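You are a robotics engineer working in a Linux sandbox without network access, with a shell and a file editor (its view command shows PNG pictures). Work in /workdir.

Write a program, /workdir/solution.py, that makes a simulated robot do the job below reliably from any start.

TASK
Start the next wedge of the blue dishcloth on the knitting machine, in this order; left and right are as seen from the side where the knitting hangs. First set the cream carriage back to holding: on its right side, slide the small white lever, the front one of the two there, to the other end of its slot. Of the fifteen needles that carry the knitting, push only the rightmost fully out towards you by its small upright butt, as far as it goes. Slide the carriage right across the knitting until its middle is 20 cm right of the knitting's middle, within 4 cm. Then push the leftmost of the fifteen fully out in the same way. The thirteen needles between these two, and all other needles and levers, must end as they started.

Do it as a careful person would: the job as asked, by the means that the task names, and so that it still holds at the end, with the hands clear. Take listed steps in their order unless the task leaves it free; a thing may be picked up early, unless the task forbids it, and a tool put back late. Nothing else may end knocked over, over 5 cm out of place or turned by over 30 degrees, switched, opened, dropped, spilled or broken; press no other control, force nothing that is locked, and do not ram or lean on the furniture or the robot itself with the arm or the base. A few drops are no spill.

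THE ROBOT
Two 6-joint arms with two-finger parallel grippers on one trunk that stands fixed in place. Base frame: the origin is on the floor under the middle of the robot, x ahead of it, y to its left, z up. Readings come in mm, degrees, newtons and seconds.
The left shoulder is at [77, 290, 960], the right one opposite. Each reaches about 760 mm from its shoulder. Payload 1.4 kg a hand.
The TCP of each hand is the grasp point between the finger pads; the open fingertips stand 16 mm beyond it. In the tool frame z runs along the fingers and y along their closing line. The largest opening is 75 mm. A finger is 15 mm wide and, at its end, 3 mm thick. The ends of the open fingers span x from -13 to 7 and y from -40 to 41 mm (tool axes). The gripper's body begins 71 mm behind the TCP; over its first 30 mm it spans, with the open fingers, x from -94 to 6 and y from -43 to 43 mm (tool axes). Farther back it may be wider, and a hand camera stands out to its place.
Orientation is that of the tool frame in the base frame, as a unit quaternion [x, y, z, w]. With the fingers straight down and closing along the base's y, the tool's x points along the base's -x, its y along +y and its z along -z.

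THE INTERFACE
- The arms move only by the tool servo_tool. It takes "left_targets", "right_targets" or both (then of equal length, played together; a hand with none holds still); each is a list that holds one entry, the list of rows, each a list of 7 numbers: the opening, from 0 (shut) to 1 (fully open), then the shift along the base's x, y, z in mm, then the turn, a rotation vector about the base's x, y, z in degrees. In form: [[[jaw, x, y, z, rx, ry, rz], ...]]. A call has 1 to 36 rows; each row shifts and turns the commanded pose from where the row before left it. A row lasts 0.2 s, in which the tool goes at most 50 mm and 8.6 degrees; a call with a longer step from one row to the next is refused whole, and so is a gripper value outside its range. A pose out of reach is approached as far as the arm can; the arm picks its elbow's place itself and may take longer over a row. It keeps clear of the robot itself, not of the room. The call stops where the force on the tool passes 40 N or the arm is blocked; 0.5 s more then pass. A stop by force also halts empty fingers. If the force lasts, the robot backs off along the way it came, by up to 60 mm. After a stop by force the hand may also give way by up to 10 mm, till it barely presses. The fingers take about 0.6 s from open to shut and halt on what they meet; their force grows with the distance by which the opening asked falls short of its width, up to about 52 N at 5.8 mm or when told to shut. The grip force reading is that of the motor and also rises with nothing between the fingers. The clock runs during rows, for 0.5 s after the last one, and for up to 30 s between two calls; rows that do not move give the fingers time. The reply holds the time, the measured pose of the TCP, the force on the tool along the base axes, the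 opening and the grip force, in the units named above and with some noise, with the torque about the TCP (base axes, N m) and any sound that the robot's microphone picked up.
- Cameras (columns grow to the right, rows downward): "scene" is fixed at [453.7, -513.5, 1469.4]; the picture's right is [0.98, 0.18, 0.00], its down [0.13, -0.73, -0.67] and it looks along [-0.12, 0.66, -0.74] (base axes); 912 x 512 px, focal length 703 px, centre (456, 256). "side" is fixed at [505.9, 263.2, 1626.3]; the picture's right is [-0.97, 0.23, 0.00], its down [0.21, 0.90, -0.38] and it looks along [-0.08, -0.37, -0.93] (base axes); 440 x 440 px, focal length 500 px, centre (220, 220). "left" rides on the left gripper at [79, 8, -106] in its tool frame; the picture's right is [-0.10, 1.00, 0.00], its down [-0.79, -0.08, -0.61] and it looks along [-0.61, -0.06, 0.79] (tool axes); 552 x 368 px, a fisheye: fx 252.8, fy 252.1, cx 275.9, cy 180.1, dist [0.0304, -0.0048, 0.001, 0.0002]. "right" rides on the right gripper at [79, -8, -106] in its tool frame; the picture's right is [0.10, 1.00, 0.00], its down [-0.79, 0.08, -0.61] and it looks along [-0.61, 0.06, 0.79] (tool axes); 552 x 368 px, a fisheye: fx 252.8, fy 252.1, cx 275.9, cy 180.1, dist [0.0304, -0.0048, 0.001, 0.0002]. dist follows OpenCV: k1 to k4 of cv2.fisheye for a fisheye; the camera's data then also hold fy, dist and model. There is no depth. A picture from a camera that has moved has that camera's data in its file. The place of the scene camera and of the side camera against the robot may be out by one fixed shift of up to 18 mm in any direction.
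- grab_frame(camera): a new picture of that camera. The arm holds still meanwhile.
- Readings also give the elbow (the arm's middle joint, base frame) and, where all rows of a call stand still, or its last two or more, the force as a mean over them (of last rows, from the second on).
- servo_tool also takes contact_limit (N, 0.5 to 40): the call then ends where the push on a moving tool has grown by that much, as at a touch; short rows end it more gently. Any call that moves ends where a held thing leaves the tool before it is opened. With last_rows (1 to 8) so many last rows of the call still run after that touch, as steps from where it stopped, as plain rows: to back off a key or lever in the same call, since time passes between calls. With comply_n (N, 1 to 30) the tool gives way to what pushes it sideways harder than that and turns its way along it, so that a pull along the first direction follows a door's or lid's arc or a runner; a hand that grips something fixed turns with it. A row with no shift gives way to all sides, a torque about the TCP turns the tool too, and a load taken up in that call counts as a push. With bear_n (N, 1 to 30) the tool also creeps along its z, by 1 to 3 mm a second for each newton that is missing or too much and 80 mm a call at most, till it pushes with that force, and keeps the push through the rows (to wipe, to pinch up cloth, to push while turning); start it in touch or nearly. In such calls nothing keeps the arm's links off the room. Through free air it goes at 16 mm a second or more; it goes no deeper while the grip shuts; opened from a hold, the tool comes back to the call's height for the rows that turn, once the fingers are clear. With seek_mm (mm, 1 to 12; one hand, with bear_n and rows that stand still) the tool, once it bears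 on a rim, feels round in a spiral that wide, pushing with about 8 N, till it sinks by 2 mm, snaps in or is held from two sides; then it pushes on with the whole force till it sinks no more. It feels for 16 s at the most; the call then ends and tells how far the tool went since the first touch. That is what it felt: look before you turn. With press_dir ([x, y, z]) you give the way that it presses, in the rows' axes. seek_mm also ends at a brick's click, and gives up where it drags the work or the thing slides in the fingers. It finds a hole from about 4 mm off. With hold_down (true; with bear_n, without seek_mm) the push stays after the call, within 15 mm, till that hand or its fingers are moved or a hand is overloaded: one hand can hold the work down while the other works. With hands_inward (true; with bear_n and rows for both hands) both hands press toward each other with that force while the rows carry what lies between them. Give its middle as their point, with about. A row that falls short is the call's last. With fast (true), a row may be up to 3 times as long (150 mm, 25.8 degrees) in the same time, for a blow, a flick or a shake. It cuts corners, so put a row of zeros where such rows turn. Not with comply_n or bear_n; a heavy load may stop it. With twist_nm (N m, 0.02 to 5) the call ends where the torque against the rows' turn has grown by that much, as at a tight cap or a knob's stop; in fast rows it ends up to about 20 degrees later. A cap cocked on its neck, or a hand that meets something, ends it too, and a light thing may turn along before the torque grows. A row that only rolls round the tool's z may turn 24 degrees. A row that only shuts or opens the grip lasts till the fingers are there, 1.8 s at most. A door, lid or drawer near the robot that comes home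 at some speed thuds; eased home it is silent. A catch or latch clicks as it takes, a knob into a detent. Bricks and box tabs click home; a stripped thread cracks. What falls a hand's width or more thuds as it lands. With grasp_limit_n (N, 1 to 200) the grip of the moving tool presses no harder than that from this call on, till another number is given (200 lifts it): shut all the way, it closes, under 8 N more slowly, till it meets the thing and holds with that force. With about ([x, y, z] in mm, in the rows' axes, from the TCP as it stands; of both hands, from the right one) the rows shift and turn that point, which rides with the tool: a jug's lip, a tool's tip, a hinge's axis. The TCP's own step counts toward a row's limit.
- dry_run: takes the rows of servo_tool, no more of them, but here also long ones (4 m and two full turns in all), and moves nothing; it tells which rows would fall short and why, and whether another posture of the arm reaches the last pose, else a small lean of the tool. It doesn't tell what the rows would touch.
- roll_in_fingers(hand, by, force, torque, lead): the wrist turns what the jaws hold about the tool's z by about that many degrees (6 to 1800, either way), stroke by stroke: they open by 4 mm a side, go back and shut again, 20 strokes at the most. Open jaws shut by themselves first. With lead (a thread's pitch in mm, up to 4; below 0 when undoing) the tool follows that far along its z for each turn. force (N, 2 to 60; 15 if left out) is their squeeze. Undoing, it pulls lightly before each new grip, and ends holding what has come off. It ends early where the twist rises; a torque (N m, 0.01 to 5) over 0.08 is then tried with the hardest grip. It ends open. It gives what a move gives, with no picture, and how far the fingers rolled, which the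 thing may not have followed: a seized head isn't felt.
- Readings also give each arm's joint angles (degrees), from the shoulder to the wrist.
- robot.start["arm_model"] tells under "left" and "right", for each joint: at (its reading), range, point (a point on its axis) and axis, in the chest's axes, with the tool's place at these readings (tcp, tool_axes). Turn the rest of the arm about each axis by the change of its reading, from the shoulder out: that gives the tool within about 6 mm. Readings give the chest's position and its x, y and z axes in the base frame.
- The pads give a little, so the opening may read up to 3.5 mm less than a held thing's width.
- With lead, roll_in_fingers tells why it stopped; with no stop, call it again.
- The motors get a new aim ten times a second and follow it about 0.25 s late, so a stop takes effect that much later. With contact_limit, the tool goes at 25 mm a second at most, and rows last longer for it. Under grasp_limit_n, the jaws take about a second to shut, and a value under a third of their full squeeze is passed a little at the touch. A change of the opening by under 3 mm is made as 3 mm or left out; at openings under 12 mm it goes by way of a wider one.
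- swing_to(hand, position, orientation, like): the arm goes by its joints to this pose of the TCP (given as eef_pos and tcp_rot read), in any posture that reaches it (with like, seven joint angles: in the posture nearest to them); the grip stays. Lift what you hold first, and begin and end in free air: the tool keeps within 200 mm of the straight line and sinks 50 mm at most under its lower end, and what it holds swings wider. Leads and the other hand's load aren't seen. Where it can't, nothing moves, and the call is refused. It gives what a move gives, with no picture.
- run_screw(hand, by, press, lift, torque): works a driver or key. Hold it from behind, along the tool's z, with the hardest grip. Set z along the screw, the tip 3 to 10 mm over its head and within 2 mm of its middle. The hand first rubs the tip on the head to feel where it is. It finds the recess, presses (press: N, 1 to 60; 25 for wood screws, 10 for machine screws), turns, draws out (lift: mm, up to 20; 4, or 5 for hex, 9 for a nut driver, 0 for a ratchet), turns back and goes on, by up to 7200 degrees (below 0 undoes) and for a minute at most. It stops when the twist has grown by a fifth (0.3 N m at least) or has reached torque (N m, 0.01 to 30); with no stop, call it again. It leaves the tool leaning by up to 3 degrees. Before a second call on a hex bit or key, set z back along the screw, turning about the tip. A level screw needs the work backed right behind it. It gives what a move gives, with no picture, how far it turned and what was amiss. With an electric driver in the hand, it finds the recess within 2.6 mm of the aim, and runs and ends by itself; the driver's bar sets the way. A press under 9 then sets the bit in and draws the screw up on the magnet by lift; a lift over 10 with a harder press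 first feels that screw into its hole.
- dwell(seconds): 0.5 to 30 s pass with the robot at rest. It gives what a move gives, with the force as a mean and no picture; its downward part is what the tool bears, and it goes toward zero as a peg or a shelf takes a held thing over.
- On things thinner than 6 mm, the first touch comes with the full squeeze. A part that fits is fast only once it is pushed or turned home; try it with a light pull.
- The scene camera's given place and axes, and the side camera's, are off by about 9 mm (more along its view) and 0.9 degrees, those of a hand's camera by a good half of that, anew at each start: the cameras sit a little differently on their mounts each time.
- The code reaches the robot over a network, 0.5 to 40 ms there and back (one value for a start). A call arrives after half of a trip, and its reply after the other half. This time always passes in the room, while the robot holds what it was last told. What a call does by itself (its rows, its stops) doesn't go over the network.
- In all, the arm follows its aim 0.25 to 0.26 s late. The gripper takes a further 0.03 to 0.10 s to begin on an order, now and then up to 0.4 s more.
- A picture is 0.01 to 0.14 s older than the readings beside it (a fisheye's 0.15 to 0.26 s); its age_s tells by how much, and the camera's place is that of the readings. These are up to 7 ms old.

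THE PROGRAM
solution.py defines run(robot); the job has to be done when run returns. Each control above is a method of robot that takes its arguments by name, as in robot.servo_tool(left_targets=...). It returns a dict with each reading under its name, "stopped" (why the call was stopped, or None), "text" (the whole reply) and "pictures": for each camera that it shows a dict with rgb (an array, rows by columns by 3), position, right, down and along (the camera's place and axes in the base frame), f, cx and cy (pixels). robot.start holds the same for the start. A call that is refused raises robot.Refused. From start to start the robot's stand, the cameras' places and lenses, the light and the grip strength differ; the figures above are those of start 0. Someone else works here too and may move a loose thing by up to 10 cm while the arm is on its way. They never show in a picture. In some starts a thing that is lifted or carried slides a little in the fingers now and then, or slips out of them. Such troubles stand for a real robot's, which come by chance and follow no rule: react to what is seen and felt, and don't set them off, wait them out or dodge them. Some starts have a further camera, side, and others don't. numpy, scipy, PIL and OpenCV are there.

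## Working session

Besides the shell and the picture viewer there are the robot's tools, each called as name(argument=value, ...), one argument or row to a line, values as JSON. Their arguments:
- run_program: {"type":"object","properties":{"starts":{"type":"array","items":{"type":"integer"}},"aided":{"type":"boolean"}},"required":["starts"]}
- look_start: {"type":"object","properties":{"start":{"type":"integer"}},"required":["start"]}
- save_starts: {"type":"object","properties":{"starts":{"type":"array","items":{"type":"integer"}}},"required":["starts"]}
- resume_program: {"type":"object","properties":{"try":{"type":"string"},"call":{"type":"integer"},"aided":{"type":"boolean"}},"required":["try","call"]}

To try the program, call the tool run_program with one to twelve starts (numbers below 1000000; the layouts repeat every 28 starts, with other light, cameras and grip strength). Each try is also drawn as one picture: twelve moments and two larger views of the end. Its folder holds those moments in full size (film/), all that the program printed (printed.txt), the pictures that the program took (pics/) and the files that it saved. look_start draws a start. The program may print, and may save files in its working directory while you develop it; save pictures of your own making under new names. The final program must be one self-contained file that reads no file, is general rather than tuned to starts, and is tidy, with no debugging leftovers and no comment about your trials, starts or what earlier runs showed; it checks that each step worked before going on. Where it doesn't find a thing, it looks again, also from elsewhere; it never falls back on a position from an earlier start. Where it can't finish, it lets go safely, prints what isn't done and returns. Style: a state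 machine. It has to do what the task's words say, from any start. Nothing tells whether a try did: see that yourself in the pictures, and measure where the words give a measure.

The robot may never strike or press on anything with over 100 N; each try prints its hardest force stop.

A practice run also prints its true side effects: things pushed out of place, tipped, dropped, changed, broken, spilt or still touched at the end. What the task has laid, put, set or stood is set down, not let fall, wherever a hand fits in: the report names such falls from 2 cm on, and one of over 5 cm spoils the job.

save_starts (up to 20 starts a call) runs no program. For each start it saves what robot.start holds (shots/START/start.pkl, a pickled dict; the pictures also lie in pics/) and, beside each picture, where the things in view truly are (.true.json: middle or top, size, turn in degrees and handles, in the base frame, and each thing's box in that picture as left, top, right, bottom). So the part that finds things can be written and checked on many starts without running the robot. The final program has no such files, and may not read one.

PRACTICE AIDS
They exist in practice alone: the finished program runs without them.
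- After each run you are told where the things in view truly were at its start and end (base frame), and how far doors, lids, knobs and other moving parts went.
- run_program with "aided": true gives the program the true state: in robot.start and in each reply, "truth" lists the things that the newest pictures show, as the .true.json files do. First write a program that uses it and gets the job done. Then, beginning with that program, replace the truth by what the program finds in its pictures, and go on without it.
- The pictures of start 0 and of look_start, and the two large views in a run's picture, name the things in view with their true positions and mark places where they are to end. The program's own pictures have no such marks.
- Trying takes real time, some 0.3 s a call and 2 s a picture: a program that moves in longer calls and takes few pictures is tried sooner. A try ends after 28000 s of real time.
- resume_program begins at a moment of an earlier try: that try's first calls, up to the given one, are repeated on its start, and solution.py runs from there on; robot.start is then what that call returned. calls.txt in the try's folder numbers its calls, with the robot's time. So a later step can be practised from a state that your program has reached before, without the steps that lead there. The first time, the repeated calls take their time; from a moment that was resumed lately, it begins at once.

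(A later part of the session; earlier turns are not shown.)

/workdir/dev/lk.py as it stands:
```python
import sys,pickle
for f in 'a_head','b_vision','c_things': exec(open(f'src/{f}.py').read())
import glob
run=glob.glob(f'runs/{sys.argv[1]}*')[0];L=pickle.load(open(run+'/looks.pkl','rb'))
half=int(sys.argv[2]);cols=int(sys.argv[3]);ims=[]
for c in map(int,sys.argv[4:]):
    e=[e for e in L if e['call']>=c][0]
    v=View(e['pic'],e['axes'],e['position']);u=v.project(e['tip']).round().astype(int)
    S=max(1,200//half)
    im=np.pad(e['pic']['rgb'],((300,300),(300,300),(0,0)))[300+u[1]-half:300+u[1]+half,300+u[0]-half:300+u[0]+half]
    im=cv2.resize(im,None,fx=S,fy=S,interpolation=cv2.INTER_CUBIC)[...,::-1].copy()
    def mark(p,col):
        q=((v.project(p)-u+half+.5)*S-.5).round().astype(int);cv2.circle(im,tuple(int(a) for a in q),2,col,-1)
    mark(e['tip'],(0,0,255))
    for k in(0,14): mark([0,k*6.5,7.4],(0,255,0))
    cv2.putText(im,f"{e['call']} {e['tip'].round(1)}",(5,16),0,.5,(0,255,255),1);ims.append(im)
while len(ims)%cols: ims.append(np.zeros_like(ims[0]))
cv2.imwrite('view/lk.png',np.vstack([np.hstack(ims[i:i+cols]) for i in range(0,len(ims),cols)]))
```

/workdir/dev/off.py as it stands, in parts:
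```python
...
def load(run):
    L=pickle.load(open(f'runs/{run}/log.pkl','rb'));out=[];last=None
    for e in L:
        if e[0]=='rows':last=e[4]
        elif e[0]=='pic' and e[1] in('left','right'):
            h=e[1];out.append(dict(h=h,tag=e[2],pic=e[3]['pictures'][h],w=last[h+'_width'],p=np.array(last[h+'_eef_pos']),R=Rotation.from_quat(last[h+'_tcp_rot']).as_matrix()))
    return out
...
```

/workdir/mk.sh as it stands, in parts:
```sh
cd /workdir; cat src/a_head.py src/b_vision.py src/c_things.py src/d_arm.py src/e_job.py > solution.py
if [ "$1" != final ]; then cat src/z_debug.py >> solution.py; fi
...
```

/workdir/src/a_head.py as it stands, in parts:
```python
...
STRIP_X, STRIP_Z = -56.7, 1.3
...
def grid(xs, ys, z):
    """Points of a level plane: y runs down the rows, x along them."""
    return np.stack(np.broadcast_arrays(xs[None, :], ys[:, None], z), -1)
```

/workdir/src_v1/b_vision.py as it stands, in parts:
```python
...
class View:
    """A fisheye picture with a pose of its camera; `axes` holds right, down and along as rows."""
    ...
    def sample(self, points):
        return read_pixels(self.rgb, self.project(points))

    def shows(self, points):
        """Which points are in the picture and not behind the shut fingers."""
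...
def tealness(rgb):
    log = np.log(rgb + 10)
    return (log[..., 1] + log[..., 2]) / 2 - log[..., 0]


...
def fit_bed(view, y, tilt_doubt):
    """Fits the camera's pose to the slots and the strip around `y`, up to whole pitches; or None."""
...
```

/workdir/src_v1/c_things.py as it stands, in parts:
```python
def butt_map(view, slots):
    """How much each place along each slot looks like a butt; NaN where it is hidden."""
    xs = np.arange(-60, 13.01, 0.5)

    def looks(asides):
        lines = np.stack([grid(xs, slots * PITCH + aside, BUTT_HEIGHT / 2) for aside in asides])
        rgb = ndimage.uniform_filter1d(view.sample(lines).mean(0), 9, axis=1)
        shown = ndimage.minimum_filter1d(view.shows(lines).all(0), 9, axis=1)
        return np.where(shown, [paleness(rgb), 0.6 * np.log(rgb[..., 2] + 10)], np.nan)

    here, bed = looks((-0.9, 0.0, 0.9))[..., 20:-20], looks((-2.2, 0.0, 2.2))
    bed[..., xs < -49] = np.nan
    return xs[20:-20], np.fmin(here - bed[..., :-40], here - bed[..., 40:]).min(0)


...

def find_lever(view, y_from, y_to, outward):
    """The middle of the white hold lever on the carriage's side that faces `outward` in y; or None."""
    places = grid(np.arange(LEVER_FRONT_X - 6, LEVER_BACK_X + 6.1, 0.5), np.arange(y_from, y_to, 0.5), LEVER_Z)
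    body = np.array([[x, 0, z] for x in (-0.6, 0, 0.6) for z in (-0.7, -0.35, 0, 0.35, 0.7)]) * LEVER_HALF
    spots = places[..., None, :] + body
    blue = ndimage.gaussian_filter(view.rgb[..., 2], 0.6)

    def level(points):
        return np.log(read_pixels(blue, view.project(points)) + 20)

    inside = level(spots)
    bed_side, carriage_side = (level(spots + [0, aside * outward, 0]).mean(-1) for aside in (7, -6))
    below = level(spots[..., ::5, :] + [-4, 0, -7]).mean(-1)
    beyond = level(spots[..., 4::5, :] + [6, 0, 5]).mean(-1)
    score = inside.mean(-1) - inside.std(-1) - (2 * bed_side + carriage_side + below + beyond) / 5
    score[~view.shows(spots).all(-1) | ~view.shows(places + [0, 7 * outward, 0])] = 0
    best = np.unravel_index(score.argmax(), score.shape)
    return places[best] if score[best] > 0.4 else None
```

```bash
cd /workdir; f(){ cut -c1-170 $1 | sed 's/twist.*//; s/ lag.*//; s/  */ /g' | tr '\n' '|' | sed 's/| look/ look/g; s/| sight/ sight/g' | tr '|' '\n'; }; f runs/010_start2/log.txt | sed -n 1,62p; echo; f runs/010_start1/log.txt | sed -n '18,200p'
```

```text
#1 l to [ 260. 400. 1000.] miss [-0.2 0.1 -2. ] sag [0. 0. 0.]
#2 r to [400. -70. 930.] miss [-0.9 -0.8 0.1] sag [0. 0. 0.]
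#5 r to [-38. -25. 62.] miss [-0.4 -0.8 -2.5] sag [0. 0. 0.] look [-39.6 -28.4 59.6] jump [-1.1 -2.6 0.1] 
#7 r to [-28. -10. 52.] miss [2.1 0.6 0.6] sag [0. 0. 0.] look [-24.7 -12. 52.1] jump [ 1.2 -2.6 -0.5] 
#10 r to [-28. -10. 52.] miss [ 2.7 -0.9 -0.4] sag [0. 0. 0.] look [-25.2 -11. 51.3] jump [ 0.1 -0.1 -0.3] 
#12 r to [-38. -25. 62.] miss [-0.9 -0.4 -0.4] sag [0. 0. 0.] look [-40.2 -22.8 61.6] jump [-1.4 2.7 -0. ] 
#14 r to [-25. -10. 45.] miss [-0.4 -2.6 -1.3] sag [0. 0. 0.] look [-24.2 -15.4 43.8] jump [ 1.2 -2.8 0.1]  sight True 6.5
butts [-0.1]
#16 r to [-60. 0. 75.] miss [-0.6 -1. -1. ] sag [0. 0. 0.]
#17 r to [-75. 100. 72.] miss [-1.5 -1.1 -3.4] sag [0. 0. 0.] look [-73.5 96.7 64.8] jump [ 3. -2.2 -3.8] 
#19 r to [-75. 132. 52.] miss [ 1.7 -1. -0.1] sag [0. 0. 0.] look [-73.2 130.8 51.2] jump [ 0.1 -0.3 -0.6] 
lever [-58.5 170. 24. ]
#21 r to [-84. 150. 30.] miss [ 0.2 -0.7 -1.3] sag [0. 0. 0.]
#22 r to [-82. 158. 26.] miss [ 0.3 -1. -0.7] sag [0. 0. 0.]
#23 r to [-74. 164. 26.] miss [ 1.1 -0.4 0. ] sag [0. 0. 0.]
#24 r to [-82. 165.5 26. ] miss [-1.7 -1.9 -4. ] sag [ 0.9 -0.3 0. ]
#25 r to [-74. 171.5 26. ] miss [ 0.7 -0.4 -0.6] sag [ 0.9 -0.3 0. ]
#26 r to [-40. 173.5 34. ] miss [-15.7 -2.7 -16.2] sag [ 1.4 -0.7 -0.4] look [-61.5 173.4 19.3] jump [-5.8 2.6 1.5] 
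#28 r to [-73.5 158.4 27.3] miss [-2.3 0.2 -2.3] sag [ 1.4 -0.7 -0.4]
#29 r to [-75. 132. 52.] miss [-0.4 -0.3 0.3] sag [ 1.4 -0.7 -0.4] look [-71.9 131.6 49.9] jump [ 3.5 -0.1 -2.4] 
lever [-47. 169.5 24. ]
#31 r to [-75. 89.5 72. ] miss [-1.9 0.3 0.1] sag [ 1.4 -0.7 -0.4]
#32 r to [-25. -10. 45.] miss [ 0.1 -0. -0.5] sag [ 1.4 -0.7 -0.4] look [-27. -7.1 50.2] jump [-2. 3. 5.8] 
butts [-0.1 -0.1]
#34 r to [ 7.8 -3.6 42. ] miss [ 0.2 -0.9 -0.6] sag [ 1.4 -0.7 -0.4]
#35 r to [ 7.8 1.4 24. ] miss [-1.4 -1.2 -1.1] sag [ 1.4 -0.7 -0.4] look [ 7.5 -2.5 23. ] jump [ 1.1 -2.7 0.1] 
#37 r to [ 7.8 -3.6 35. ] miss [-0.5 -0. -3.8] sag [ 0.3 -1.6 -1.4]
#38 r to [ 7.8 1.4 17. ] miss [-0.2 -0.5 -0.3] sag [ 0.3 -1.6 -1.4] look [ 7.6 0.6 16.4] jump [-0. -0.3 -0.3]  sight False 0.0
#40 r to [ 7.8 -3.6 21.8] miss [-2.6 -0.7 -5.8] sag [ 0.1 -2. -1.6]
#41 r to [7.8 1.4 3.8] miss [0.5 0. 1.4] sag [ 0.1 -2. -1.6] look [8.3 1.6 5.2] jump [-0. 0.1 0. ]  sight False 0.0
#43 r to [ 7.8 -3.6 21.8] miss [-2.1 0.6 -4.2] sag [ 0.5 -2. -0.5]
#44 r to [7.8 1.4 3.8] miss [-1. -0.3 1.1] sag [ 0.5 -2. -0.5] look [7. 0.8 5.2] jump [ 0.2 -0.3 0.3]  sight False -0.0
#46 r to [ 7.8 -3.6 21.8] miss [ 1.9 2.6 -2.9] sag [-0.4 -2.2 0.4]
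#47 r to [7.8 1.4 3.8] miss [0.6 0.4 1.3] sag [-0.4 -2.2 0.4] look [8.4 1.8 5.2] jump [-0. -0. 0.1]  sight False -0.0
#49 r to [ 7.8 -3.6 21.8] miss [-0.9 0.9 -5.9] sag [ 0.1 -1.9 1.4]
#50 r to [7.8 1.4 3.8] miss [-1.4 -0.7 1.5] sag [ 0.1 -1.9 1.4] look [6.4 0.8 5.3] jump [0. 0.1 0. ]  sight False 6.5
#52 r to [ 7.8 -3.6 21.8] miss [ 0.6 1.6 -6.8] sag [-1.1 -2.5 2.6]
#53 r to [7.8 1.4 3.8] miss [1.5 0.3 1.5] sag [-1.1 -2.5 2.6] look [9.1 1.6 5.2] jump [-0.3 -0. -0. ]  sight False 6.5
#55 r to [ 7.8 -3.6 21.8] miss [ 0.7 2.7 -7.2] sag [ 0.1 -2.3 3.7]
#56 r to [7.8 1.4 3.8] miss [0.4 1.6 1.3] sag [ 0.1 -2.3 3.7] look [8.3 3.3 5.3] jump [0. 0.3 0.2]  sight False -0.0
#58 r to [ 9.3 3.3 30.3] miss [ 2.6 0.8 -6. ] sag [ 0.5 -1. 4.8]
#59 r to [-25. -10. 45.] miss [ 2.3 -0.7 -6.3] sag [ 0.5 -1. 4.8] look [-23.3 -8.7 37.3] jump [-0.6 2. -1.3]  sight True -13.0
butts [0.1 0.1]
#61 r to [ 8.1 -3.6 42. ] miss [ 3.1 0.4 -4.5] sag [ 0.5 -1. 4.8]
#62 r to [ 8.1 1.4 24. ] miss [ 0.4 -0.3 -7.7] sag [ 0.5 -1. 4.8] look [ 9.2 -1. 16.9] jump [ 0.7 -2.1 0.6]  sight False 6.5
#64 r to [ 8.1 -3.6 35. ] miss [ 0.9 1.2 -1.9] sag [ 0.8 -1.3 -1.4]
#65 r to [ 8.1 1.4 17. ] miss [ 1.4 1. -0.5] sag [ 0.8 -1.3 -1.4] look [ 9.4 2.5 16.5] jump [-0.1 0.2 -0.1]  sight False 6.5
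#67 r to [ 8.1 -3.6 21.8] miss [-0.7 1.2 -2.1] sag [ 1.9 -0.5 -1.7]
#68 r to [8.1 1.4 3.8] miss [-0.7 -0.3 1.1] sag [ 1.9 -0.5 -1.7] look [7.4 1. 5.3] jump [ 0. -0.2 0.4]  sight False -0.0
#70 r to [ 8.1 -3.6 21.8] miss [ 1.2 2. -0.2] sag [ 1.3 -0.7 -0.9]
#71 r to [8.1 1.4 3.8] miss [-0.4 -0.5 1.3] sag [ 1.3 -0.7 -0.9] look [7.7 1. 5.3] jump [0.1 0.1 0.2]  sight False -0.0
#73 r to [ 8.1 -3.6 21.8] miss [ 1. 2.6 -2.1] sag [ 1. -1.1 0.1]
#74 r to [8.1 1.4 3.8] miss [-0.5 -0.1 1.4] sag [ 1. -1.1 0.1] look [7.6 1.2 5.3] jump [-0. -0.2 0.1]  sight False 6.5
#76 r to [ 8.1 -3.6 21.8] miss [ 0. 0.7 -6.5] sag [ 0.6 -1.2 1.2]
#77 r to [8.1 1.4 3.8] miss [-0.1 -1. 1.4] sag [ 0.6 -1.2 1.2] look [8.1 0.4 5.2] jump [ 0.1 -0.1 0. ]  sight False 0.0
#79 r to [ 8.1 -3.6 21.8] miss [ 2.2 1.7 -6. ] sag [ 0.5 -2. 2.3]
#80 r to [8.1 1.4 3.8] miss [ 1.7 -0.7 1.4] sag [ 0.5 -2. 2.3] look [9.5 0.8 5.2] jump [-0.2 0.1 0. ]  sight False 0.0
#82 r to [ 8.1 -3.6 21.8] miss [-1.7 0.7 -9.4] sag [ 1.8 -2.5 3.4]
#83 r to [8.1 1.4 3.8] miss [ 0.2 -0.7 1.4] sag [ 1.8 -2.5 3.4] look [8.3 0.9 5.2] jump [0. 0.1 0. ]  sight False 0.0
#85 r to [ 9.3 0.9 30.2] miss [ 2.5 2.2 -7.3] sag [ 2. -3. 4.5]
#86 r to [-25. -10. 45.] miss [ 0.3 2.8 -8.4] sag [ 2. -3. 4.5] look [-24.6 -7. 35.1] jump [ 0.1 0.2 -1.4]  sight False -19.5
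#88 r to [-30. 25. 50.] miss [ 0.6 3.5 -6.4] sag [ 2. -3. 4.5] look [-28.9 28.6 43.8] jump [0.5 0.1 0.3] 

#26 r to [-40. 173. 34.] miss [-16.5 -2.3 -15.6] sag [ 2. -1.8 -1.2] look None jump [0. 0. 0.] 
#28 r to [-68.5 155.7 26.4] miss [-1.9 1.9 -2.2] sag [ 2. -1.8 -1.2]
#29 r to [-75. 131.5 52. ] miss [-2.2 2.1 0.7] sag [ 2. -1.8 -1.2] look [-79.3 135.9 52.1] jump [-2. 2.3 -0.6] 
lever [-46.5 169.5 24. ]
#31 r to [-75. 89.5 72. ] miss [-2.6 1.1 -0.1] sag [ 2. -1.8 -1.2]
#32 r to [-25. -10. 45.] miss [-1.7 1.8 1.3] sag [ 2. -1.8 -1.2] look [-25.7 -5. 50.2] jump [1. 3.2 3.9] 
butts [0.1 0.1]
#34 r to [ 8.1 -3.6 42. ] miss [-0.7 1.8 1.6] sag [ 2. -1.8 -1.2]
#35 r to [ 8.1 1.4 24. ] miss [-3.5 0.3 -2.2] sag [ 2. -1.8 -1.2] look [ 6.2 4.6 21.8] jump [1.6 3. 0. ]  sight True -6.5
#37 r to [ 8.1 -3.6 35. ] miss [ 0.2 0.5 -0.6] sag [-0.8 -1.6 -3. ]
#38 r to [ 8.1 1.4 17. ] miss [ 0.6 -0.2 1.4] sag [-0.8 -1.6 -3. ] look [ 8.7 1.2 18.5] jump [ 0. -0.1 0.1] 
#40 r to [ 8.1 -3.6 21.8] miss [-1.8 -0.2 -4.8] sag [-0.3 -1.7 -1.9]
#41 r to [8.1 1.4 3.8] miss [-1.4 0.4 1.4] sag [-0.3 -1.7 -1.9] look [6.4 1.6 5.4] jump [-0.3 -0.2 0.1]  sight False 0.0
#43 r to [ 8.1 -3.6 21.8] miss [ 1.4 1.5 -0.2] sag [-1.5 -1.4 -0.8]
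#44 r to [8.1 1.4 3.8] miss [1.2 0.5 1.7] sag [-1.5 -1.4 -0.8] look [9.7 2.1 5.5] jump [0.4 0.2 0. ] 
LANDED right [9.7 2.1 5.5]
#46 r to [0.1 1.4 1. ] miss [7.3 0.4 5.3] sag [-0.5 -1. 0.6] look [7.3 1.6 5.5] jump [-0.1 -0.2 -0.8] 
#48 r to [-12. 1.9 0. ] miss [8. 0. 5.4] sag [-0.5 -1. 0.6] look [-4. 1.9 5.3] jump [-0.1 -0.1 -0.1] 
#50 r to [-22. 4.4 0. ] miss [ 9.4 -2.4 5.3] sag [-0.5 -1. 0.6] look [-12.5 1.8 5.1] jump [ 0.1 -0.1 -0.2] 
#52 r to [-59.8 4.4 0. ] miss [16.8 -2.9 6.1] sag [-0.5 -1. 0.6] look [-42.3 1.4 5.8] jump [ 0.7 -0.1 -0.3] 
#54 r to [-41.3 1.4 30.8] miss [ 3. 0.2 -0.9] sag [-0.5 -1. 0.6]
#55 r to [-25. -10. 45.] miss [4.2 1.6 0.7] sag [-0.5 -1. 0.6] look [-23.2 -11.2 46.4] jump [-2.4 -2.8 0.8]  sight True 6.5
butts [-47.4 -0.1]
#57 r to [-200. -60. 130.] miss [3.2 0.6 0.9] sag [-0.5 -1. 0.6]
#58 r to [-290. -230. 190.] miss [ 2.7 -0. 2.4] sag [-0.5 -1. 0.6]
#59 l to [-190. 454.5 150. ] miss [-0. 1.3 -1.9] sag [0. 0. 0.]
#60 l to [-110. 444.5 100. ] miss [ 0.7 -0.2 -0.2] sag [0. 0. 0.] look [-107.8 441.9 89.9] jump [ 1.5 -2.4 -10. ] 
#63 l to [-100. 439.5 80. ] miss [0.1 0.5 0. ] sag [0. 0. 0.] look [-100.7 439.1 79.8] jump [-0.8 -0.9 -0.3] 
#65 l to [-85. 424.5 62. ] miss [-1.8 0.9 -1.5] sag [0. 0. 0.] look [-86.1 425.2 61. ] jump [ 0.7 -0.2 0.6] 
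#68 l to [-85. 424.5 62. ] miss [-2. 0.3 -2. ] sag [0. 0. 0.] look [-86.8 423.9 59.8] jump [ 0.1 -0.9 -0.2] 
#70 l to [-100. 439.5 80. ] miss [-0.9 1. -0.1] sag [0. 0. 0.] look [-100.6 440.1 79.6] jump [ 0.4 -0.4 -0.4] 
#72 l to [-75. 417.5 52. ] miss [ 0.5 -0.3 0.8] sag [0. 0. 0.] look [-75. 418.3 53.8] jump [-0.5 1.1 1. ] 
lever [-49.5 371. 24. ]
CARRIAGE 266.0
#74 l to [-110. 390. 26.] miss [-1.6 -0.5 0.1] sag [0. 0. 0.]
#76 l to [-120. -67.5 27. ] miss [8.8 8.2 0.8] sag [0. 0. 0.]
#77 l to [-111.2 -34.3 32.8] miss [-0.2 0.6 -1. ] sag [0. 0. 0.]
#78 l to [-70. 50.7 70. ] miss [ 1.6 -0.5 -1.3] sag [0. 0. 0.]
#79 l to [-25. 101. 45.] miss [-1. 0.2 -1.9] sag [0. 0. 0.] look [-25.4 99.4 51.4] jump [ 0.6 -1.7 8.3] 
butts [0.6]
#81 l to [-70. 50.7 70. ] miss [ 1. -2.6 -0. ] sag [0. 0. 0.]
#82 l to [-75. -21.3 52. ] miss [-1.9 -0.4 -3.7] sag [0. 0. 0.] look None jump [0. 0. 0.] 
#84 l to [-70. -4.3 58. ] miss [2.1 0. 1. ] sag [0. 0. 0.] look [-69.6 -7.5 56.7] jump [-1.7 -3.2 -2.3] 
lever [-60.5 -32.8 24. ]
CARRIAGE -137.82485138685348
#86 l to [-110. -13.8 26. ] miss [-0.3 0.7 -0.5] sag [0. 0. 0.]
#87 l to [-120. -67.5 27. ] miss [10.1 10.9 -3.7] sag [0. 0. 0.]
#88 l to [-109.9 -31.6 28.3] miss [ 0.7 0.8 -0.4] sag [0. 0. 0.]
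#89 l to [-70. 53.4 70. ] miss [2.3 0.1 0.7] sag [0. 0. 0.]
#90 l to [-25. 101. 45.] miss [-0.7 2. -2.9] sag [0. 0. 0.] look [-23.9 106.2 44.5] jump [1.8 3.1 2.4] 
butts [0.1]
#92 l to [-70. 53.4 70. ] miss [ 0.4 -0.1 -1.2] sag [0. 0. 0.]
#93 l to [-75. -18.6 52. ] miss [-1.2 -0.7 -1.6] sag [0. 0. 0.] look [-76.9 -20.3 48.4] jump [-0.7 -1.1 -2.1] 
lever [-46.5 -45.1 24. ]
CARRIAGE -150.06472878359745
#95 l to [-70. 34.9 70. ] miss [ 1.8 1.3 -0.6] sag [0. 0. 0.]
#96 l to [-25. 101. 45.] miss [ 0.4 0.5 -0.7] sag [0. 0. 0.] look [-23.8 102.5 46.3] jump [0.7 0.9 1.9] 
butts [0.4 0.4]
#98 l to [ 8.3 94.6 42. ] miss [ 0.1 -0.1 -1.7] sag [0. 0. 0.]
#99 l to [ 8.3 89.6 24. ] miss [-0.3 1.6 -1.8] sag [0. 0. 0.] look [ 9.2 93.5 22.3] jump [1.2 2.4 0.2] 
#101 l to [ 8.3 94.6 35. ] miss [0.5 0.1 0.9] sag [-0.3 1.2 -1.5]
#102 l to [ 8.3 89.6 17. ] miss [-0.3 0.8 0.6] sag [-0.3 1.2 -1.5] look [ 8.1 90.2 17.3] jump [ 0.1 -0.2 -0.2] 
#104 l to [ 8.3 94.6 21.8] miss [-2.5 -2.1 -3.4] sag [-0.5 1.9 -1. ]
#105 l to [ 8.3 89.6 3.8] miss [-0.9 -0.3 0.8] sag [-0.5 1.9 -1. ] look [ 7.2 89.6 4.9] jump [-0.2 0.4 0.3] 
LANDED left [ 7.2 -1.4 4.9]
#107 l to [ 0.4 89.6 1. ] miss [ 7.7 -0.6 4.4] sag [-1.2 1.6 -0.4] look [ 8.1 89.2 4.9] jump [-0. 0.2 -0.5] 
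#109 l to [-12. 89.1 0. ] miss [ 8.3 -0.4 4.8] sag [-1.2 1.6 -0.4] look [-3.5 89. 5. ] jump [0.1 0.2 0.1] 
#111 l to [-22. 86.6 0. ] miss [8.7 2.3 4.6] sag [-1.2 1.6 -0.4] look [-13.3 88.9 4.9] jump [0. 0.1 0.3] 
#113 l to [-59.8 86.6 0. ] miss [16.8 2.5 6.4] sag [-1.2 1.6 -0.4] look [-43.2 89.2 7. ] jump [-0.2 0.1 0.5] 
#115 l to [-42.2 89.2 32. ] miss [ 3.6 -1.3 -0.5] sag [-1.2 1.6 -0.4]
#116 l to [-25. 101. 45.] miss [ 4.6 -1.5 -0.8] sag [-1.2 1.6 -0.4] look [-21.7 96.3 43.8] jump [-1.2 -3.2 -0.5] 
butts [-47.4 0.1]
#118 l to [-25. 101. 45.] miss [ 3.7 -1.1 -2. ] sag [-1.2 1.6 -0.4] look [-21.1 99.9 43. ] jump [0.2 0. 0. ] 
butts [ nan nan 0.4 0.4 0.4 0.6 0.4 0.4 0.6 0.9 0.6 0.4 0.1 0.4 -47.4]
#120 l to [-30. 66. 50.] miss [ 2.9 -2.4 -0.7] sag [-1.2 1.6 -0.4] look [-26.3 65. 49.3] jump [ 0.7 1.5 -0. ]  sight False 0.0
#122 l to [-15. 111. 35.] miss [ 1.3 -0.1 -2.6] sag [-1.2 1.6 -0.4] look [-14. 109.5 32.5] jump [-0.3 -1.4 0.1] 
butts [ nan nan 0.4 0.4 0.4 0.6 0.4 0.4 0.6 0.9 0.6 0.4 0.1 0.4 -47.4]
#124 l to [-35. 41. 45.] miss [ 2.3 -1. -1.7] sag [-1.2 1.6 -0.4] look [-32.6 41.6 42.5] jump [ 0.1 1.6 -0.8]  sight False 0.0
#126 l to [-40. 96. 65.] miss [ 3.3 -0.8 -0.4] sag [-1.2 1.6 -0.4] look [-37.3 93.4 65. ] jump [-0.6 -1.8 0.4]  sight False 0.0
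```

View /workdir/runs/010_start0/film.png

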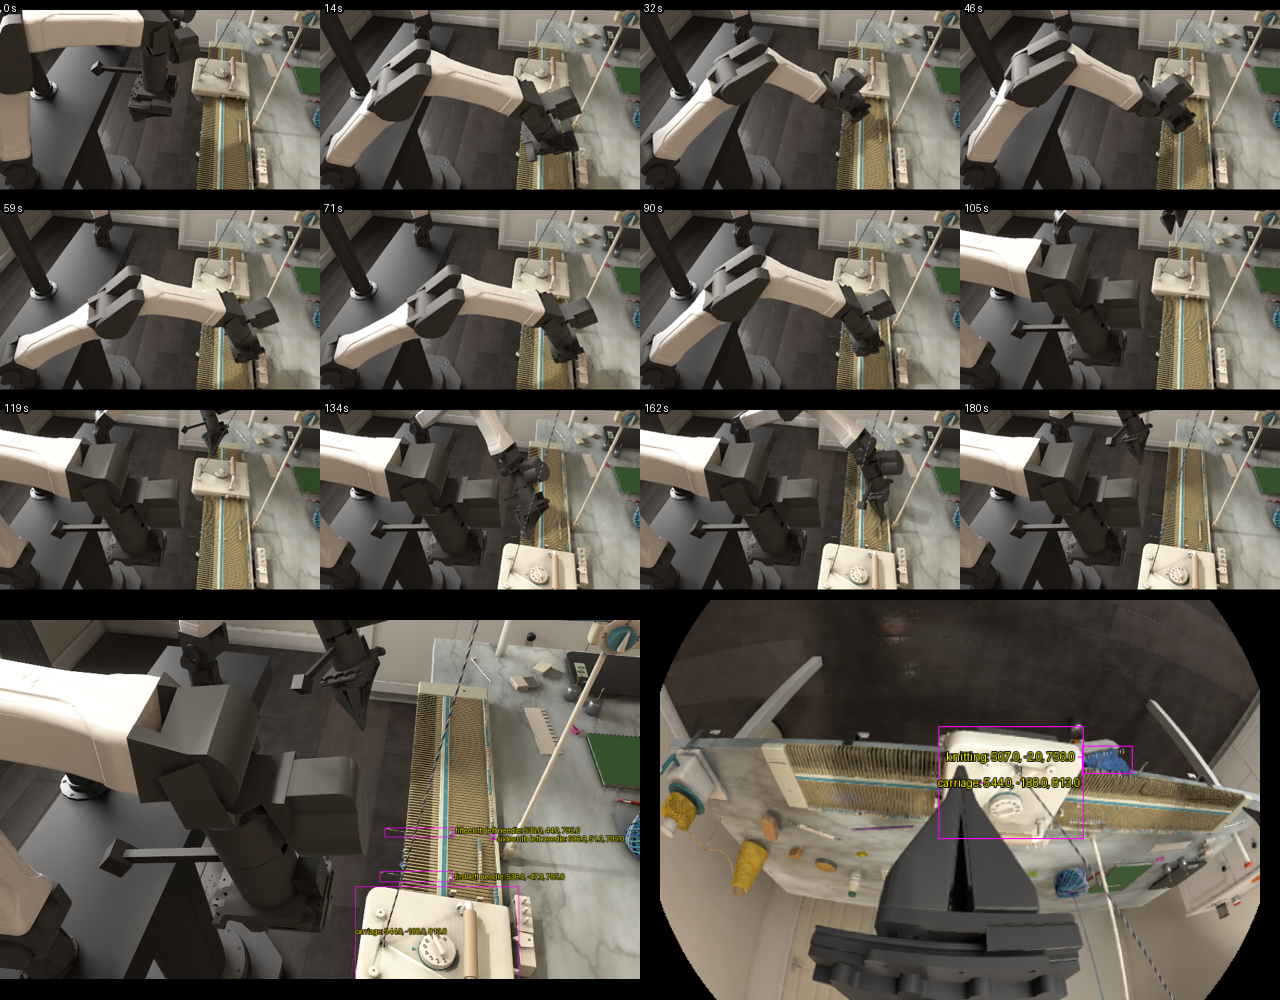

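```bash
cd /workdir; cat > dev/ev.py <<'E'
import sys,pickle,glob
for f in 'a_head','b_vision','c_things': exec(open(f'src/{f}.py').read())
run=glob.glob(f'runs/{sys.argv[1]}*')[0];L=pickle.load(open(run+'/looks.pkl','rb'))
for e in L:
    if len(sys.argv)>2 and e['call'] not in map(int,sys.argv[2:]):continue
    if not e['ok'] or not -40<e['tip'][1]<130: continue
    v=View(e['pic'],e['axes'],e['position'],e['mask']);slots=np.arange(-6,21)
    xs,b=butt_map(v,slots);m=np.nan_to_num(b).max(1);h=np.isnan(b[:,xs==0][:,0])
    print(e['call'],e['side'][0],e['tip'].round(),' '.join(('|' if s in(0,15) else '')+f"{round(100*a)}"+('h' if k else '') for s,a,k in zip(slots,m,h)))
E
python dev/ev.py 010_start2 | head -24; python dev/lk.py 010_start2 110 4 36 39 42 51 60 63 87 89
```

```text
6 r [-40. -28.  60.] 2 0 -1 -4 -6 23 |26 28 29 25 22 28 26 26 22 32 35 0h 0h 0h 0h |0h 0h 0h 0h 0h 0h
8 r [-25. -12.  52.] 8 2 0 -2 -4 26 |28 24 24 24 23 26 28 30 26 35 39 34 28 0h 0h |0h 0h 0h 0h 0h 0h
11 r [-25. -11.  51.] 6 2 1 -2 -5 25 |21 26 26 25 25 28 25 27 29 39 40 35 34 0h 0h |0h 0h 0h 0h 0h 0h
13 r [-40. -23.  62.] 2 1 -1 -3 -5 23 |23 26 25 29 25 23 29 27 22 31 34 33 0h 0h 0h |0h 0h 0h 0h 0h 0h
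15 r [-24.  -9.  44.] 7h 9h 2 1 -2 -4 |20 23 23 23 24 23 25 28 31 28 38 37 34 0h 0h |0h 0h 0h 0h 0h 0h
18 r [-73.  97.  65.] 0h 0h 0h 0h 0h 0h |0h 5h 4h 5h 5h 3h 1h 5h 1h 15h 22h 23h 19h 11h 22h |-3 -6 -7 -8 -8 -8
33 r [-27.  -7.  50.] 6h 6h 1h -1 -4 -7 |15 22 20 22 26 27 26 27 27 23 35 36 32 29 0h |0h 0h 0h 0h 0h 0h
36 r [ 8. -3. 23.] 8 10 11 11 11 5 |23 24 21 20 21 20 25 22 28 20 30 39 0h 0h 0h |0h 0h 0h 0h 0h 0h
39 r [ 8.  1. 16.] 7h 9 10 10 12 9 |21 23 22 19 19 19 22 23 30 22 39 37 42 0h 0h |0h 0h 0h 0h 0h 0h
42 r [8. 2. 5.] 6h 7h 8h 9h 10 10 |22 25 23 20 16 16 22 26 30 30 36 34 39 0h 0h |0h 0h 0h 0h 0h 0h
45 r [7. 1. 5.] 5h 7h 8h 9h 10h 10 |23 25 22 22 19 18 22 28 29 30 34 34 37 0h 0h |0h 0h 0h 0h 0h 0h
48 r [8. 2. 5.] 7h 7h 8h 9h 10 10 |21 25 24 20 16 19 20 26 30 30 37 35 40 0h 0h |0h 0h 0h 0h 0h 0h
51 r [6. 7. 5.] 7h 6h 7h 7h 8h 11h |12 24 24 21 21 14 18 25 30 31 30 32 31 37 0h |0h 0h 0h 0h 0h 0h
54 r [9. 8. 5.] 7h 5h 7h 9h 9 10 |12 10 22 22 20 18 19 18 27 30 33 28 30 41 0h |0h 0h 0h 0h 0h 0h
57 r [8. 3. 5.] 8h 7h 9h 10h 11 11 |11 7 23 21 16 18 21 24 30 31 32 21 39 0h 0h |0h 0h 0h 0h 0h 0h
60 r [-23. -22.  37.] 4h 4 0 0 -4 -9 |27 25 26 28 25 25 29 32 29 25 33 0h 0h 0h 0h |0h 0h 0h 0h 0h 0h
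63 r [ 9.  6. 17.] 8h 9 8 10 10 12 |10 21 23 21 18 21 21 20 23 26 26 27 37 38h 0h |0h 0h 0h 0h 0h 0h
66 r [ 9.  9. 16.] 8h 8 9 9 11 11 |12 11 20 22 20 19 21 21 24 23 28 25 34 44 0h |0h 0h 0h 0h 0h 0h
69 r [7. 1. 5.] 7h 7h 7h 9h 9 9 |8 4 21 21 19 18 22 27 31 35 32 19 36 0h 0h |0h 0h 0h 0h 0h 0h
72 r [8. 1. 5.] 7h 7h 7h 10h 10 11 |6 4 21 22 19 20 21 26 29 33 33 19 38 0h 0h |0h 0h 0h 0h 0h 0h
75 r [8. 8. 5.] 8h 7h 8h 8h 9h 11 |11 7 4 23 21 19 19 23 25 28 32 32 20 38 0h |0h 0h 0h 0h 0h 0h
78 r [8. 0. 5.] 8h 8h 8h 10h 10 11 |6 3 -1 18 20 20 20 27 28 32 32 28 30 0h 0h |0h 0h 0h 0h 0h 0h
81 r [10.  1.  5.] 7h 7h 7h 9 10 11 |7 6 -2 20 19 20 21 26 27 30 31 28 29 0h 0h |0h 0h 0h 0h 0h 0h
84 r [8. 1. 5.] 7h 7h 8h 9h 9 11 |5 3 -2 21 19 20 21 29 27 31 32 27 30 0h 0h |0h 0h 0h 0h 0h 0h
```

View /workdir/view/lk.png

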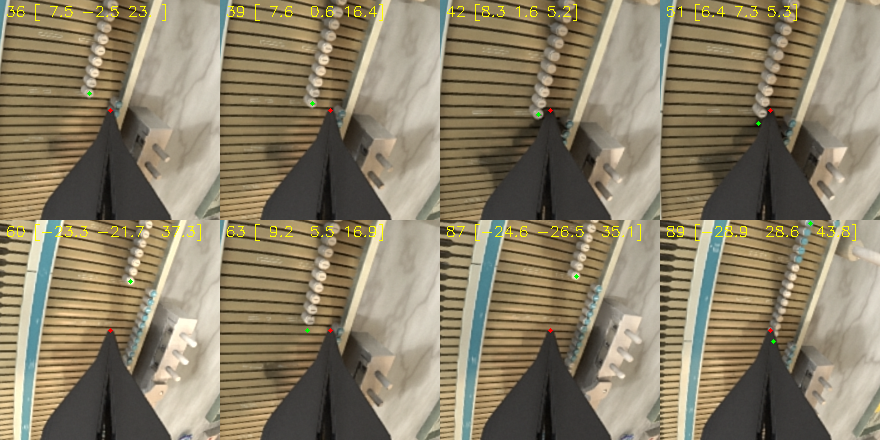

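```bash
cd /workdir; cat > dev/ev2.py <<'E'
import sys,pickle,glob
for f in 'a_head','b_vision','c_things': exec(open(f'src/{f}.py').read())
np.set_printoptions(linewidth=250)
run=glob.glob(f'runs/{sys.argv[1]}*')[0];L=pickle.load(open(run+'/looks.pkl','rb'))
ims=[]
for e in L:
    if e['call'] not in map(int,sys.argv[2:]):continue
    v=View(e['pic'],e['axes'],e['position'],e['mask']);slots=np.arange(-6,21)
    xs,b=butt_map(v,slots)
    print(e['call'],xs[np.nan_to_num(b).argmax(1)])
    g=grid(np.arange(-62,34,.33),np.arange(135,-42,-.33),3.7);im=v.sample(g)*(.5+.5*v.shows(g)[...,None])
    m=np.zeros_like(im);bb=cv2.resize(np.nan_to_num(b[::-1],nan=-1).astype(np.float32),(int(53/.33),im.shape[0]),interpolation=cv2.INTER_NEAREST)
    m=np.stack([np.clip(bb*700,0,255)]*2+[np.where(bb<-.9,120,np.clip(bb*700,0,255))],-1)
    ims+= [im,m]
cv2.imwrite('view/a.png',np.hstack(ims)[...,::-1].clip(0,255).astype(np.uint8))
E
python dev/ev2.py 010_start2 39 42 33 89
```

```text
33 [-50.  -28.5 -37.5 -34.   -9.  -16.5   2.    0.    0.5   0.   -1.5  -1.5  -1.    0.   -1.5  -2.    1.    1.5   1.5   0.  -50.  -50.  -50.  -50.  -50.  -50.  -50. ]
39 [-50.  -50.  -50.  -50.  -50.  -50.   -1.   -1.   -1.5  -1.5  -1.   -1.    0.    0.   -1.   -1.    2.5   2.    0.5 -50.  -50.  -50.  -50.  -50.  -50.  -50.  -50. ]
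42 [-50.  -50.  -50.  -50.  -50.  -50.   -1.   -1.   -1.5  -1.5   0.5   1.    0.   -0.5  -1.5  -2.    0.    2.5   0.5 -50.  -50.  -50.  -50.  -50.  -50.  -50.  -50. ]
89 [-39.5 -39.5 -40.5 -39.5 -50.  -50.  -50.  -50.   -1.   -0.5   0.   -0.5  -1.5  -1.5  -1.   -1.5   1.5   1.5   2.5   1.    0.  -40.  -37.5 -50.  -50.  -50.  -50. ]
```

View /workdir/view/a.png

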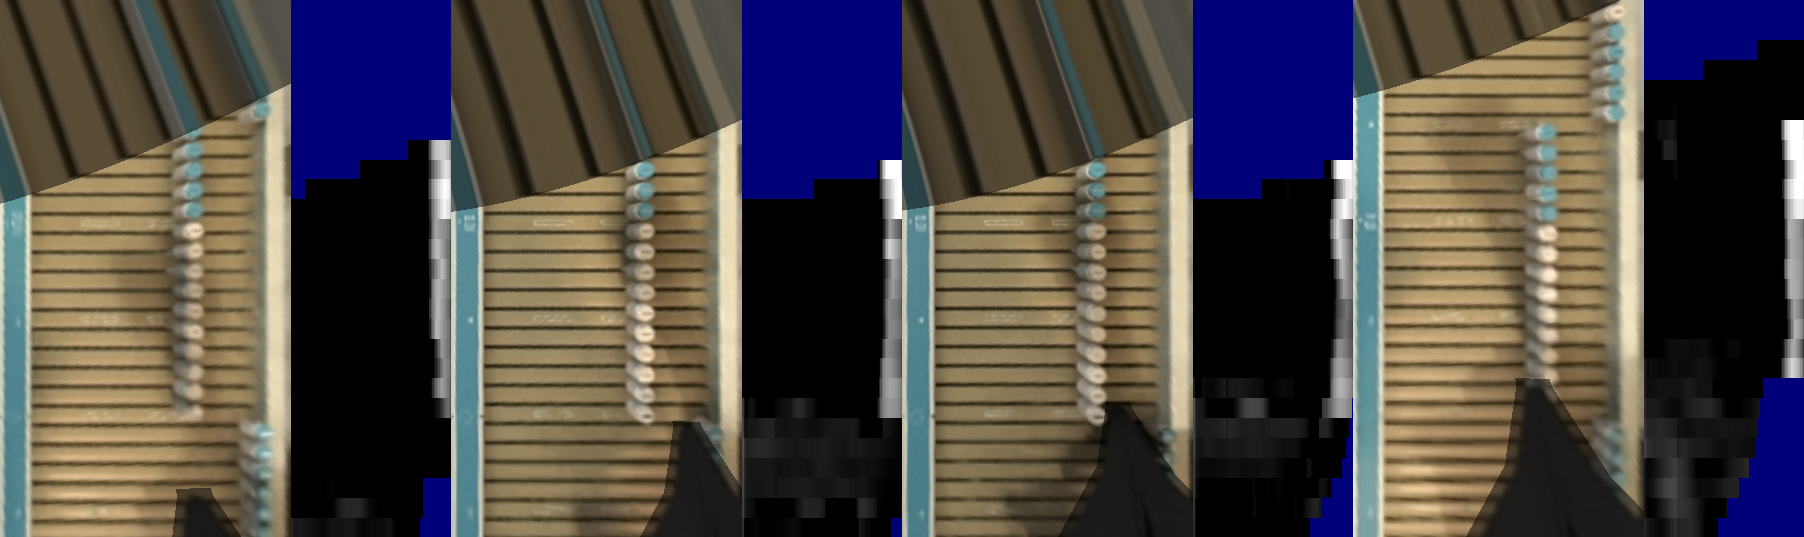

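```bash
cd /workdir; python dev/lk.py 010_start1 184 3 73 83 85 94 119 121
```

```text
(no output)
```

View /workdir/view/lk.png

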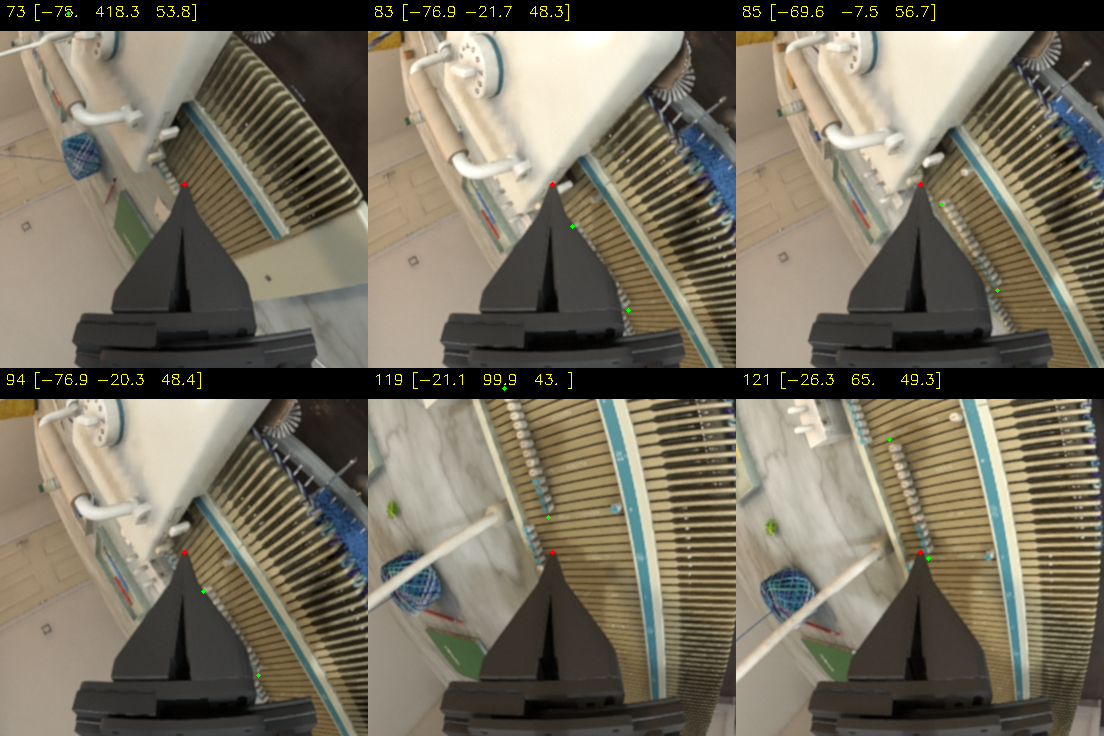

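```bash
cd /workdir; python - <<'E'
s=open('src/c_things.py').read()
s=s.replace("xs = np.arange(-60, 13.01, 0.5)","xs = np.arange(-57.5, 13.01, 0.5)")
s=s.replace('''def find_lever(''','''def find_carriage(view, outward):
    """The y of the carriage's side that faces `outward`, where the strip runs under it; or None."""
    ys = view.position[1] + outward * np.arange(-220, 80.0)
    lines = grid(STRIP_X + np.array([-7.0, -1.0, 1.0, 7.0]), ys, STRIP_Z)
    teal, shown = tealness(view.sample(lines)), view.shows(lines).all(1)
    strip = np.clip((teal[:, 1:3].mean(1) - teal[:, ::3].max(1)) / 0.1 - 1, -1, 1) * shown
    step = np.correlate(strip, np.r_[-np.ones(20), np.ones(20)] / 40, "same")
    return ys[step.argmax()] if step.max() > 0.75 else None


def find_lever(''')
open('src/c_things.py','w').write(s)
E
cat > dev/t5.py <<'E'
import sys,pickle,glob
for f in 'a_head','b_vision','c_things': exec(open(f'src/{f}.py').read())
np.set_printoptions(precision=1,suppress=True,linewidth=250)
for run in sorted(sum([glob.glob(f'runs/{a}*') for a in sys.argv[1:]],[])):
  for e in pickle.load(open(run+'/looks.pkl','rb')):
    z=e['rot'][:,2]
    if abs(z[1])<.35 or e['tip'][2]<40: continue
    v=View(e['pic'],e['axes'],e['position'],e['mask']);o=1 if e['side']=='left' else -1
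    c=find_carriage(v,o)
    print(run[5:],e['call'],e['side'],e['ok'],e['tip'],'cam',e['position'],'face',c and round(c,1),'lever',c and find_lever(v,c+o*5-9,c+o*5+9,o), [fit_bed(v,e['tip'][1]+o*d,1.) is not None for d in (0,20,40)])
E
python dev/t5.py 007 010
```

```text
007_start0 17 right True [-74.3 102.3  67.5] cam [-181.   105.3  148. ] face 189.3 lever [-59.5 176.8  24. ] [True, True, True]
007_start0 19 right True [-73.8 138.2  51.1] cam [-181.8  140.1  129.9] face 188.1 lever [-60.  175.6  24. ] [True, True, True]
007_start0 38 right True [-77.  136.7  48.9] cam [-184.5  138.6  128.3] face 188.6 lever [-49.  175.6  24. ] [True, True, True]
007_start0 80 left True [-110.7  448.2  101.7] cam [-230.2  477.3  175. ] face 347.3 lever [-44.  360.8  24. ] [True, True, True]
007_start0 83 left True [-100.3  445.3   77.9] cam [-217.4  474.7  154.9] face 345.7 lever [-58.5 356.7  24. ] [True, True, True]
007_start0 85 left True [-82.9 429.8  66.2] cam [-201.3  459.1  141.2] face 347.1 lever [-44.  360.6  24. ] [True, True, True]
007_start0 88 left True [-85.2 427.3  62.6] cam [-202.   457.6  139.6] face 346.6 lever [-43.  360.1  24. ] [True, True, True]
007_start0 90 left True [-99.7 443.   80.4] cam [-215.9  473.6  158.3] face 346.6 lever [-43.5 360.1  24. ] [True, True, True]
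007_start0 92 left True [-89.7 423.4  42.9] cam [-202.   457.   117.2] face 346.0 lever [-42.5 359.5  24. ] [True, True, True]
007_start0 106 left True [-86.2   4.3  54.2] cam [-199.7   42.   124.7] face -45.0 lever [-45.  -31.5  24. ] [True, True, True]
010_start0 18 right True [-75.8  96.4  66.9] cam [-182.4   98.8  147.4] face 182.8 lever [-60.  170.3  24. ] [True, True, True]
010_start0 20 right True [-76.7 131.2  49.7] cam [-184.   132.9  129.2] face 181.9 lever [-59.5 169.4  24. ] [True, True, True]
010_start0 30 right True [-76.3 135.3  53.5] cam [-183.6  137.   133.1] face 182.0 lever [-47.5 169.5  24. ] [True, True, True]
010_start0 70 left True [-114.5  440.8   97.8] cam [-234.4  470.1  170.5] face 348.1 lever [-45.  361.6  24. ] [True, True, True]
010_start0 73 left True [-104.8  439.5   78.8] cam [-221.6  469.5  156.3] face 347.5 lever [-44. 361.  24.] [True, True, True]
010_start0 75 left True [-84.3 424.4  63. ] cam [-200.5  454.7  141.1] face 346.7 lever [-43.5 360.2  24. ] [True, True, True]
010_start0 78 left True [-87.1 423.   57.3] cam [-203.6  452.9  135.1] face 346.9 lever [-43.5 360.4  24. ] [True, True, True]
010_start0 80 left True [-102.2  438.6   77.3] cam [-219.1  469.   154.4] face 347.0 lever [-44.  360.5  24. ] [True, True, True]
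010_start0 82 left True [-76.1 416.8  51.5] cam [-189.7  450.7  123.4] face 346.7 lever [-43.5 360.2  24. ] [True, True, True]
010_start0 92 left True [-80.5 -14.8  47.6] cam [-193.6   19.5  120. ] face -52.5 lever [-46. -39.  24.] [True, True, True]
010_start1 18 right True [-76.3  96.3  67.9] cam [-192.4  101.4  159.9] face 183.4 lever [-60.  169.9  24. ] [True, True, True]
010_start1 20 right True [-75.5 132.6  52.6] cam [-191.1  135.6  145.3] face 180.6 lever [-59.  169.6  24. ] [True, True, True]
010_start1 30 right True [-79.3 135.9  52.1] cam [-194.4  138.3  145.4] face 181.3 lever [-46.5 169.3  24. ] [True, True, True]
010_start1 61 left True [-107.8  441.9   89.9] cam [-228.6  471.7  160.7] face 354.7 lever [-45.  368.2  24. ] [True, True, True]
010_start1 64 left True [-100.7  439.1   79.8] cam [-218.2  468.1  156.2] face 354.1 lever [-44.5 367.6  24. ] [True, True, True]
010_start1 66 left True [-86.1 425.2  61. ] cam [-202.   455.5  139.3] face 354.5 lever [-45. 368.  24.] [True, True, True]
010_start1 69 left True [-86.8 423.9  59.8] cam [-203.6  453.1  137.2] face 355.1 lever [-45.5 368.6  24. ] [True, True, True]
010_start1 71 left True [-100.6  440.1   79.6] cam [-217.8  468.3  156.7] face 354.3 lever [-45.  367.8  24. ] [True, True, True]
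010_start1 73 left True [-75.  418.3  53.8] cam [-187.6  448.1  125.1] face 354.1 lever [-44.  367.6  24. ] [True, True, True]
010_start1 83 left False [-76.9 -21.7  48.3] cam [-189.     8.2  120.4] face -35.8 lever [-59.  -32.8  24. ] [False, True, True]
010_start1 85 left True [-69.6  -7.5  56.7] cam [-183.8   20.1  126.4] face -37.9 lever [-48.  -24.4  24. ] [True, True, True]
010_start1 94 left True [-76.9 -20.3  48.4] cam [-190.9    7.7  118.2] face -59.3 lever [-45.5 -45.8  24. ] [True, True, True]
010_start2 18 right True [-73.5  96.7  64.8] cam [-186.   107.5  148.7] face 183.5 lever [-59.5 170.   24. ] [True, True, True]
010_start2 20 right True [-73.2 130.8  51.2] cam [-184.1  137.7  137.6] face 181.7 lever [-58.5 169.7  24. ] [True, True, True]
010_start2 30 right True [-71.9 131.6  49.9] cam [-182.7  137.6  136.4] face 181.6 lever [-47.  169.6  24. ] [True, True, True]
```

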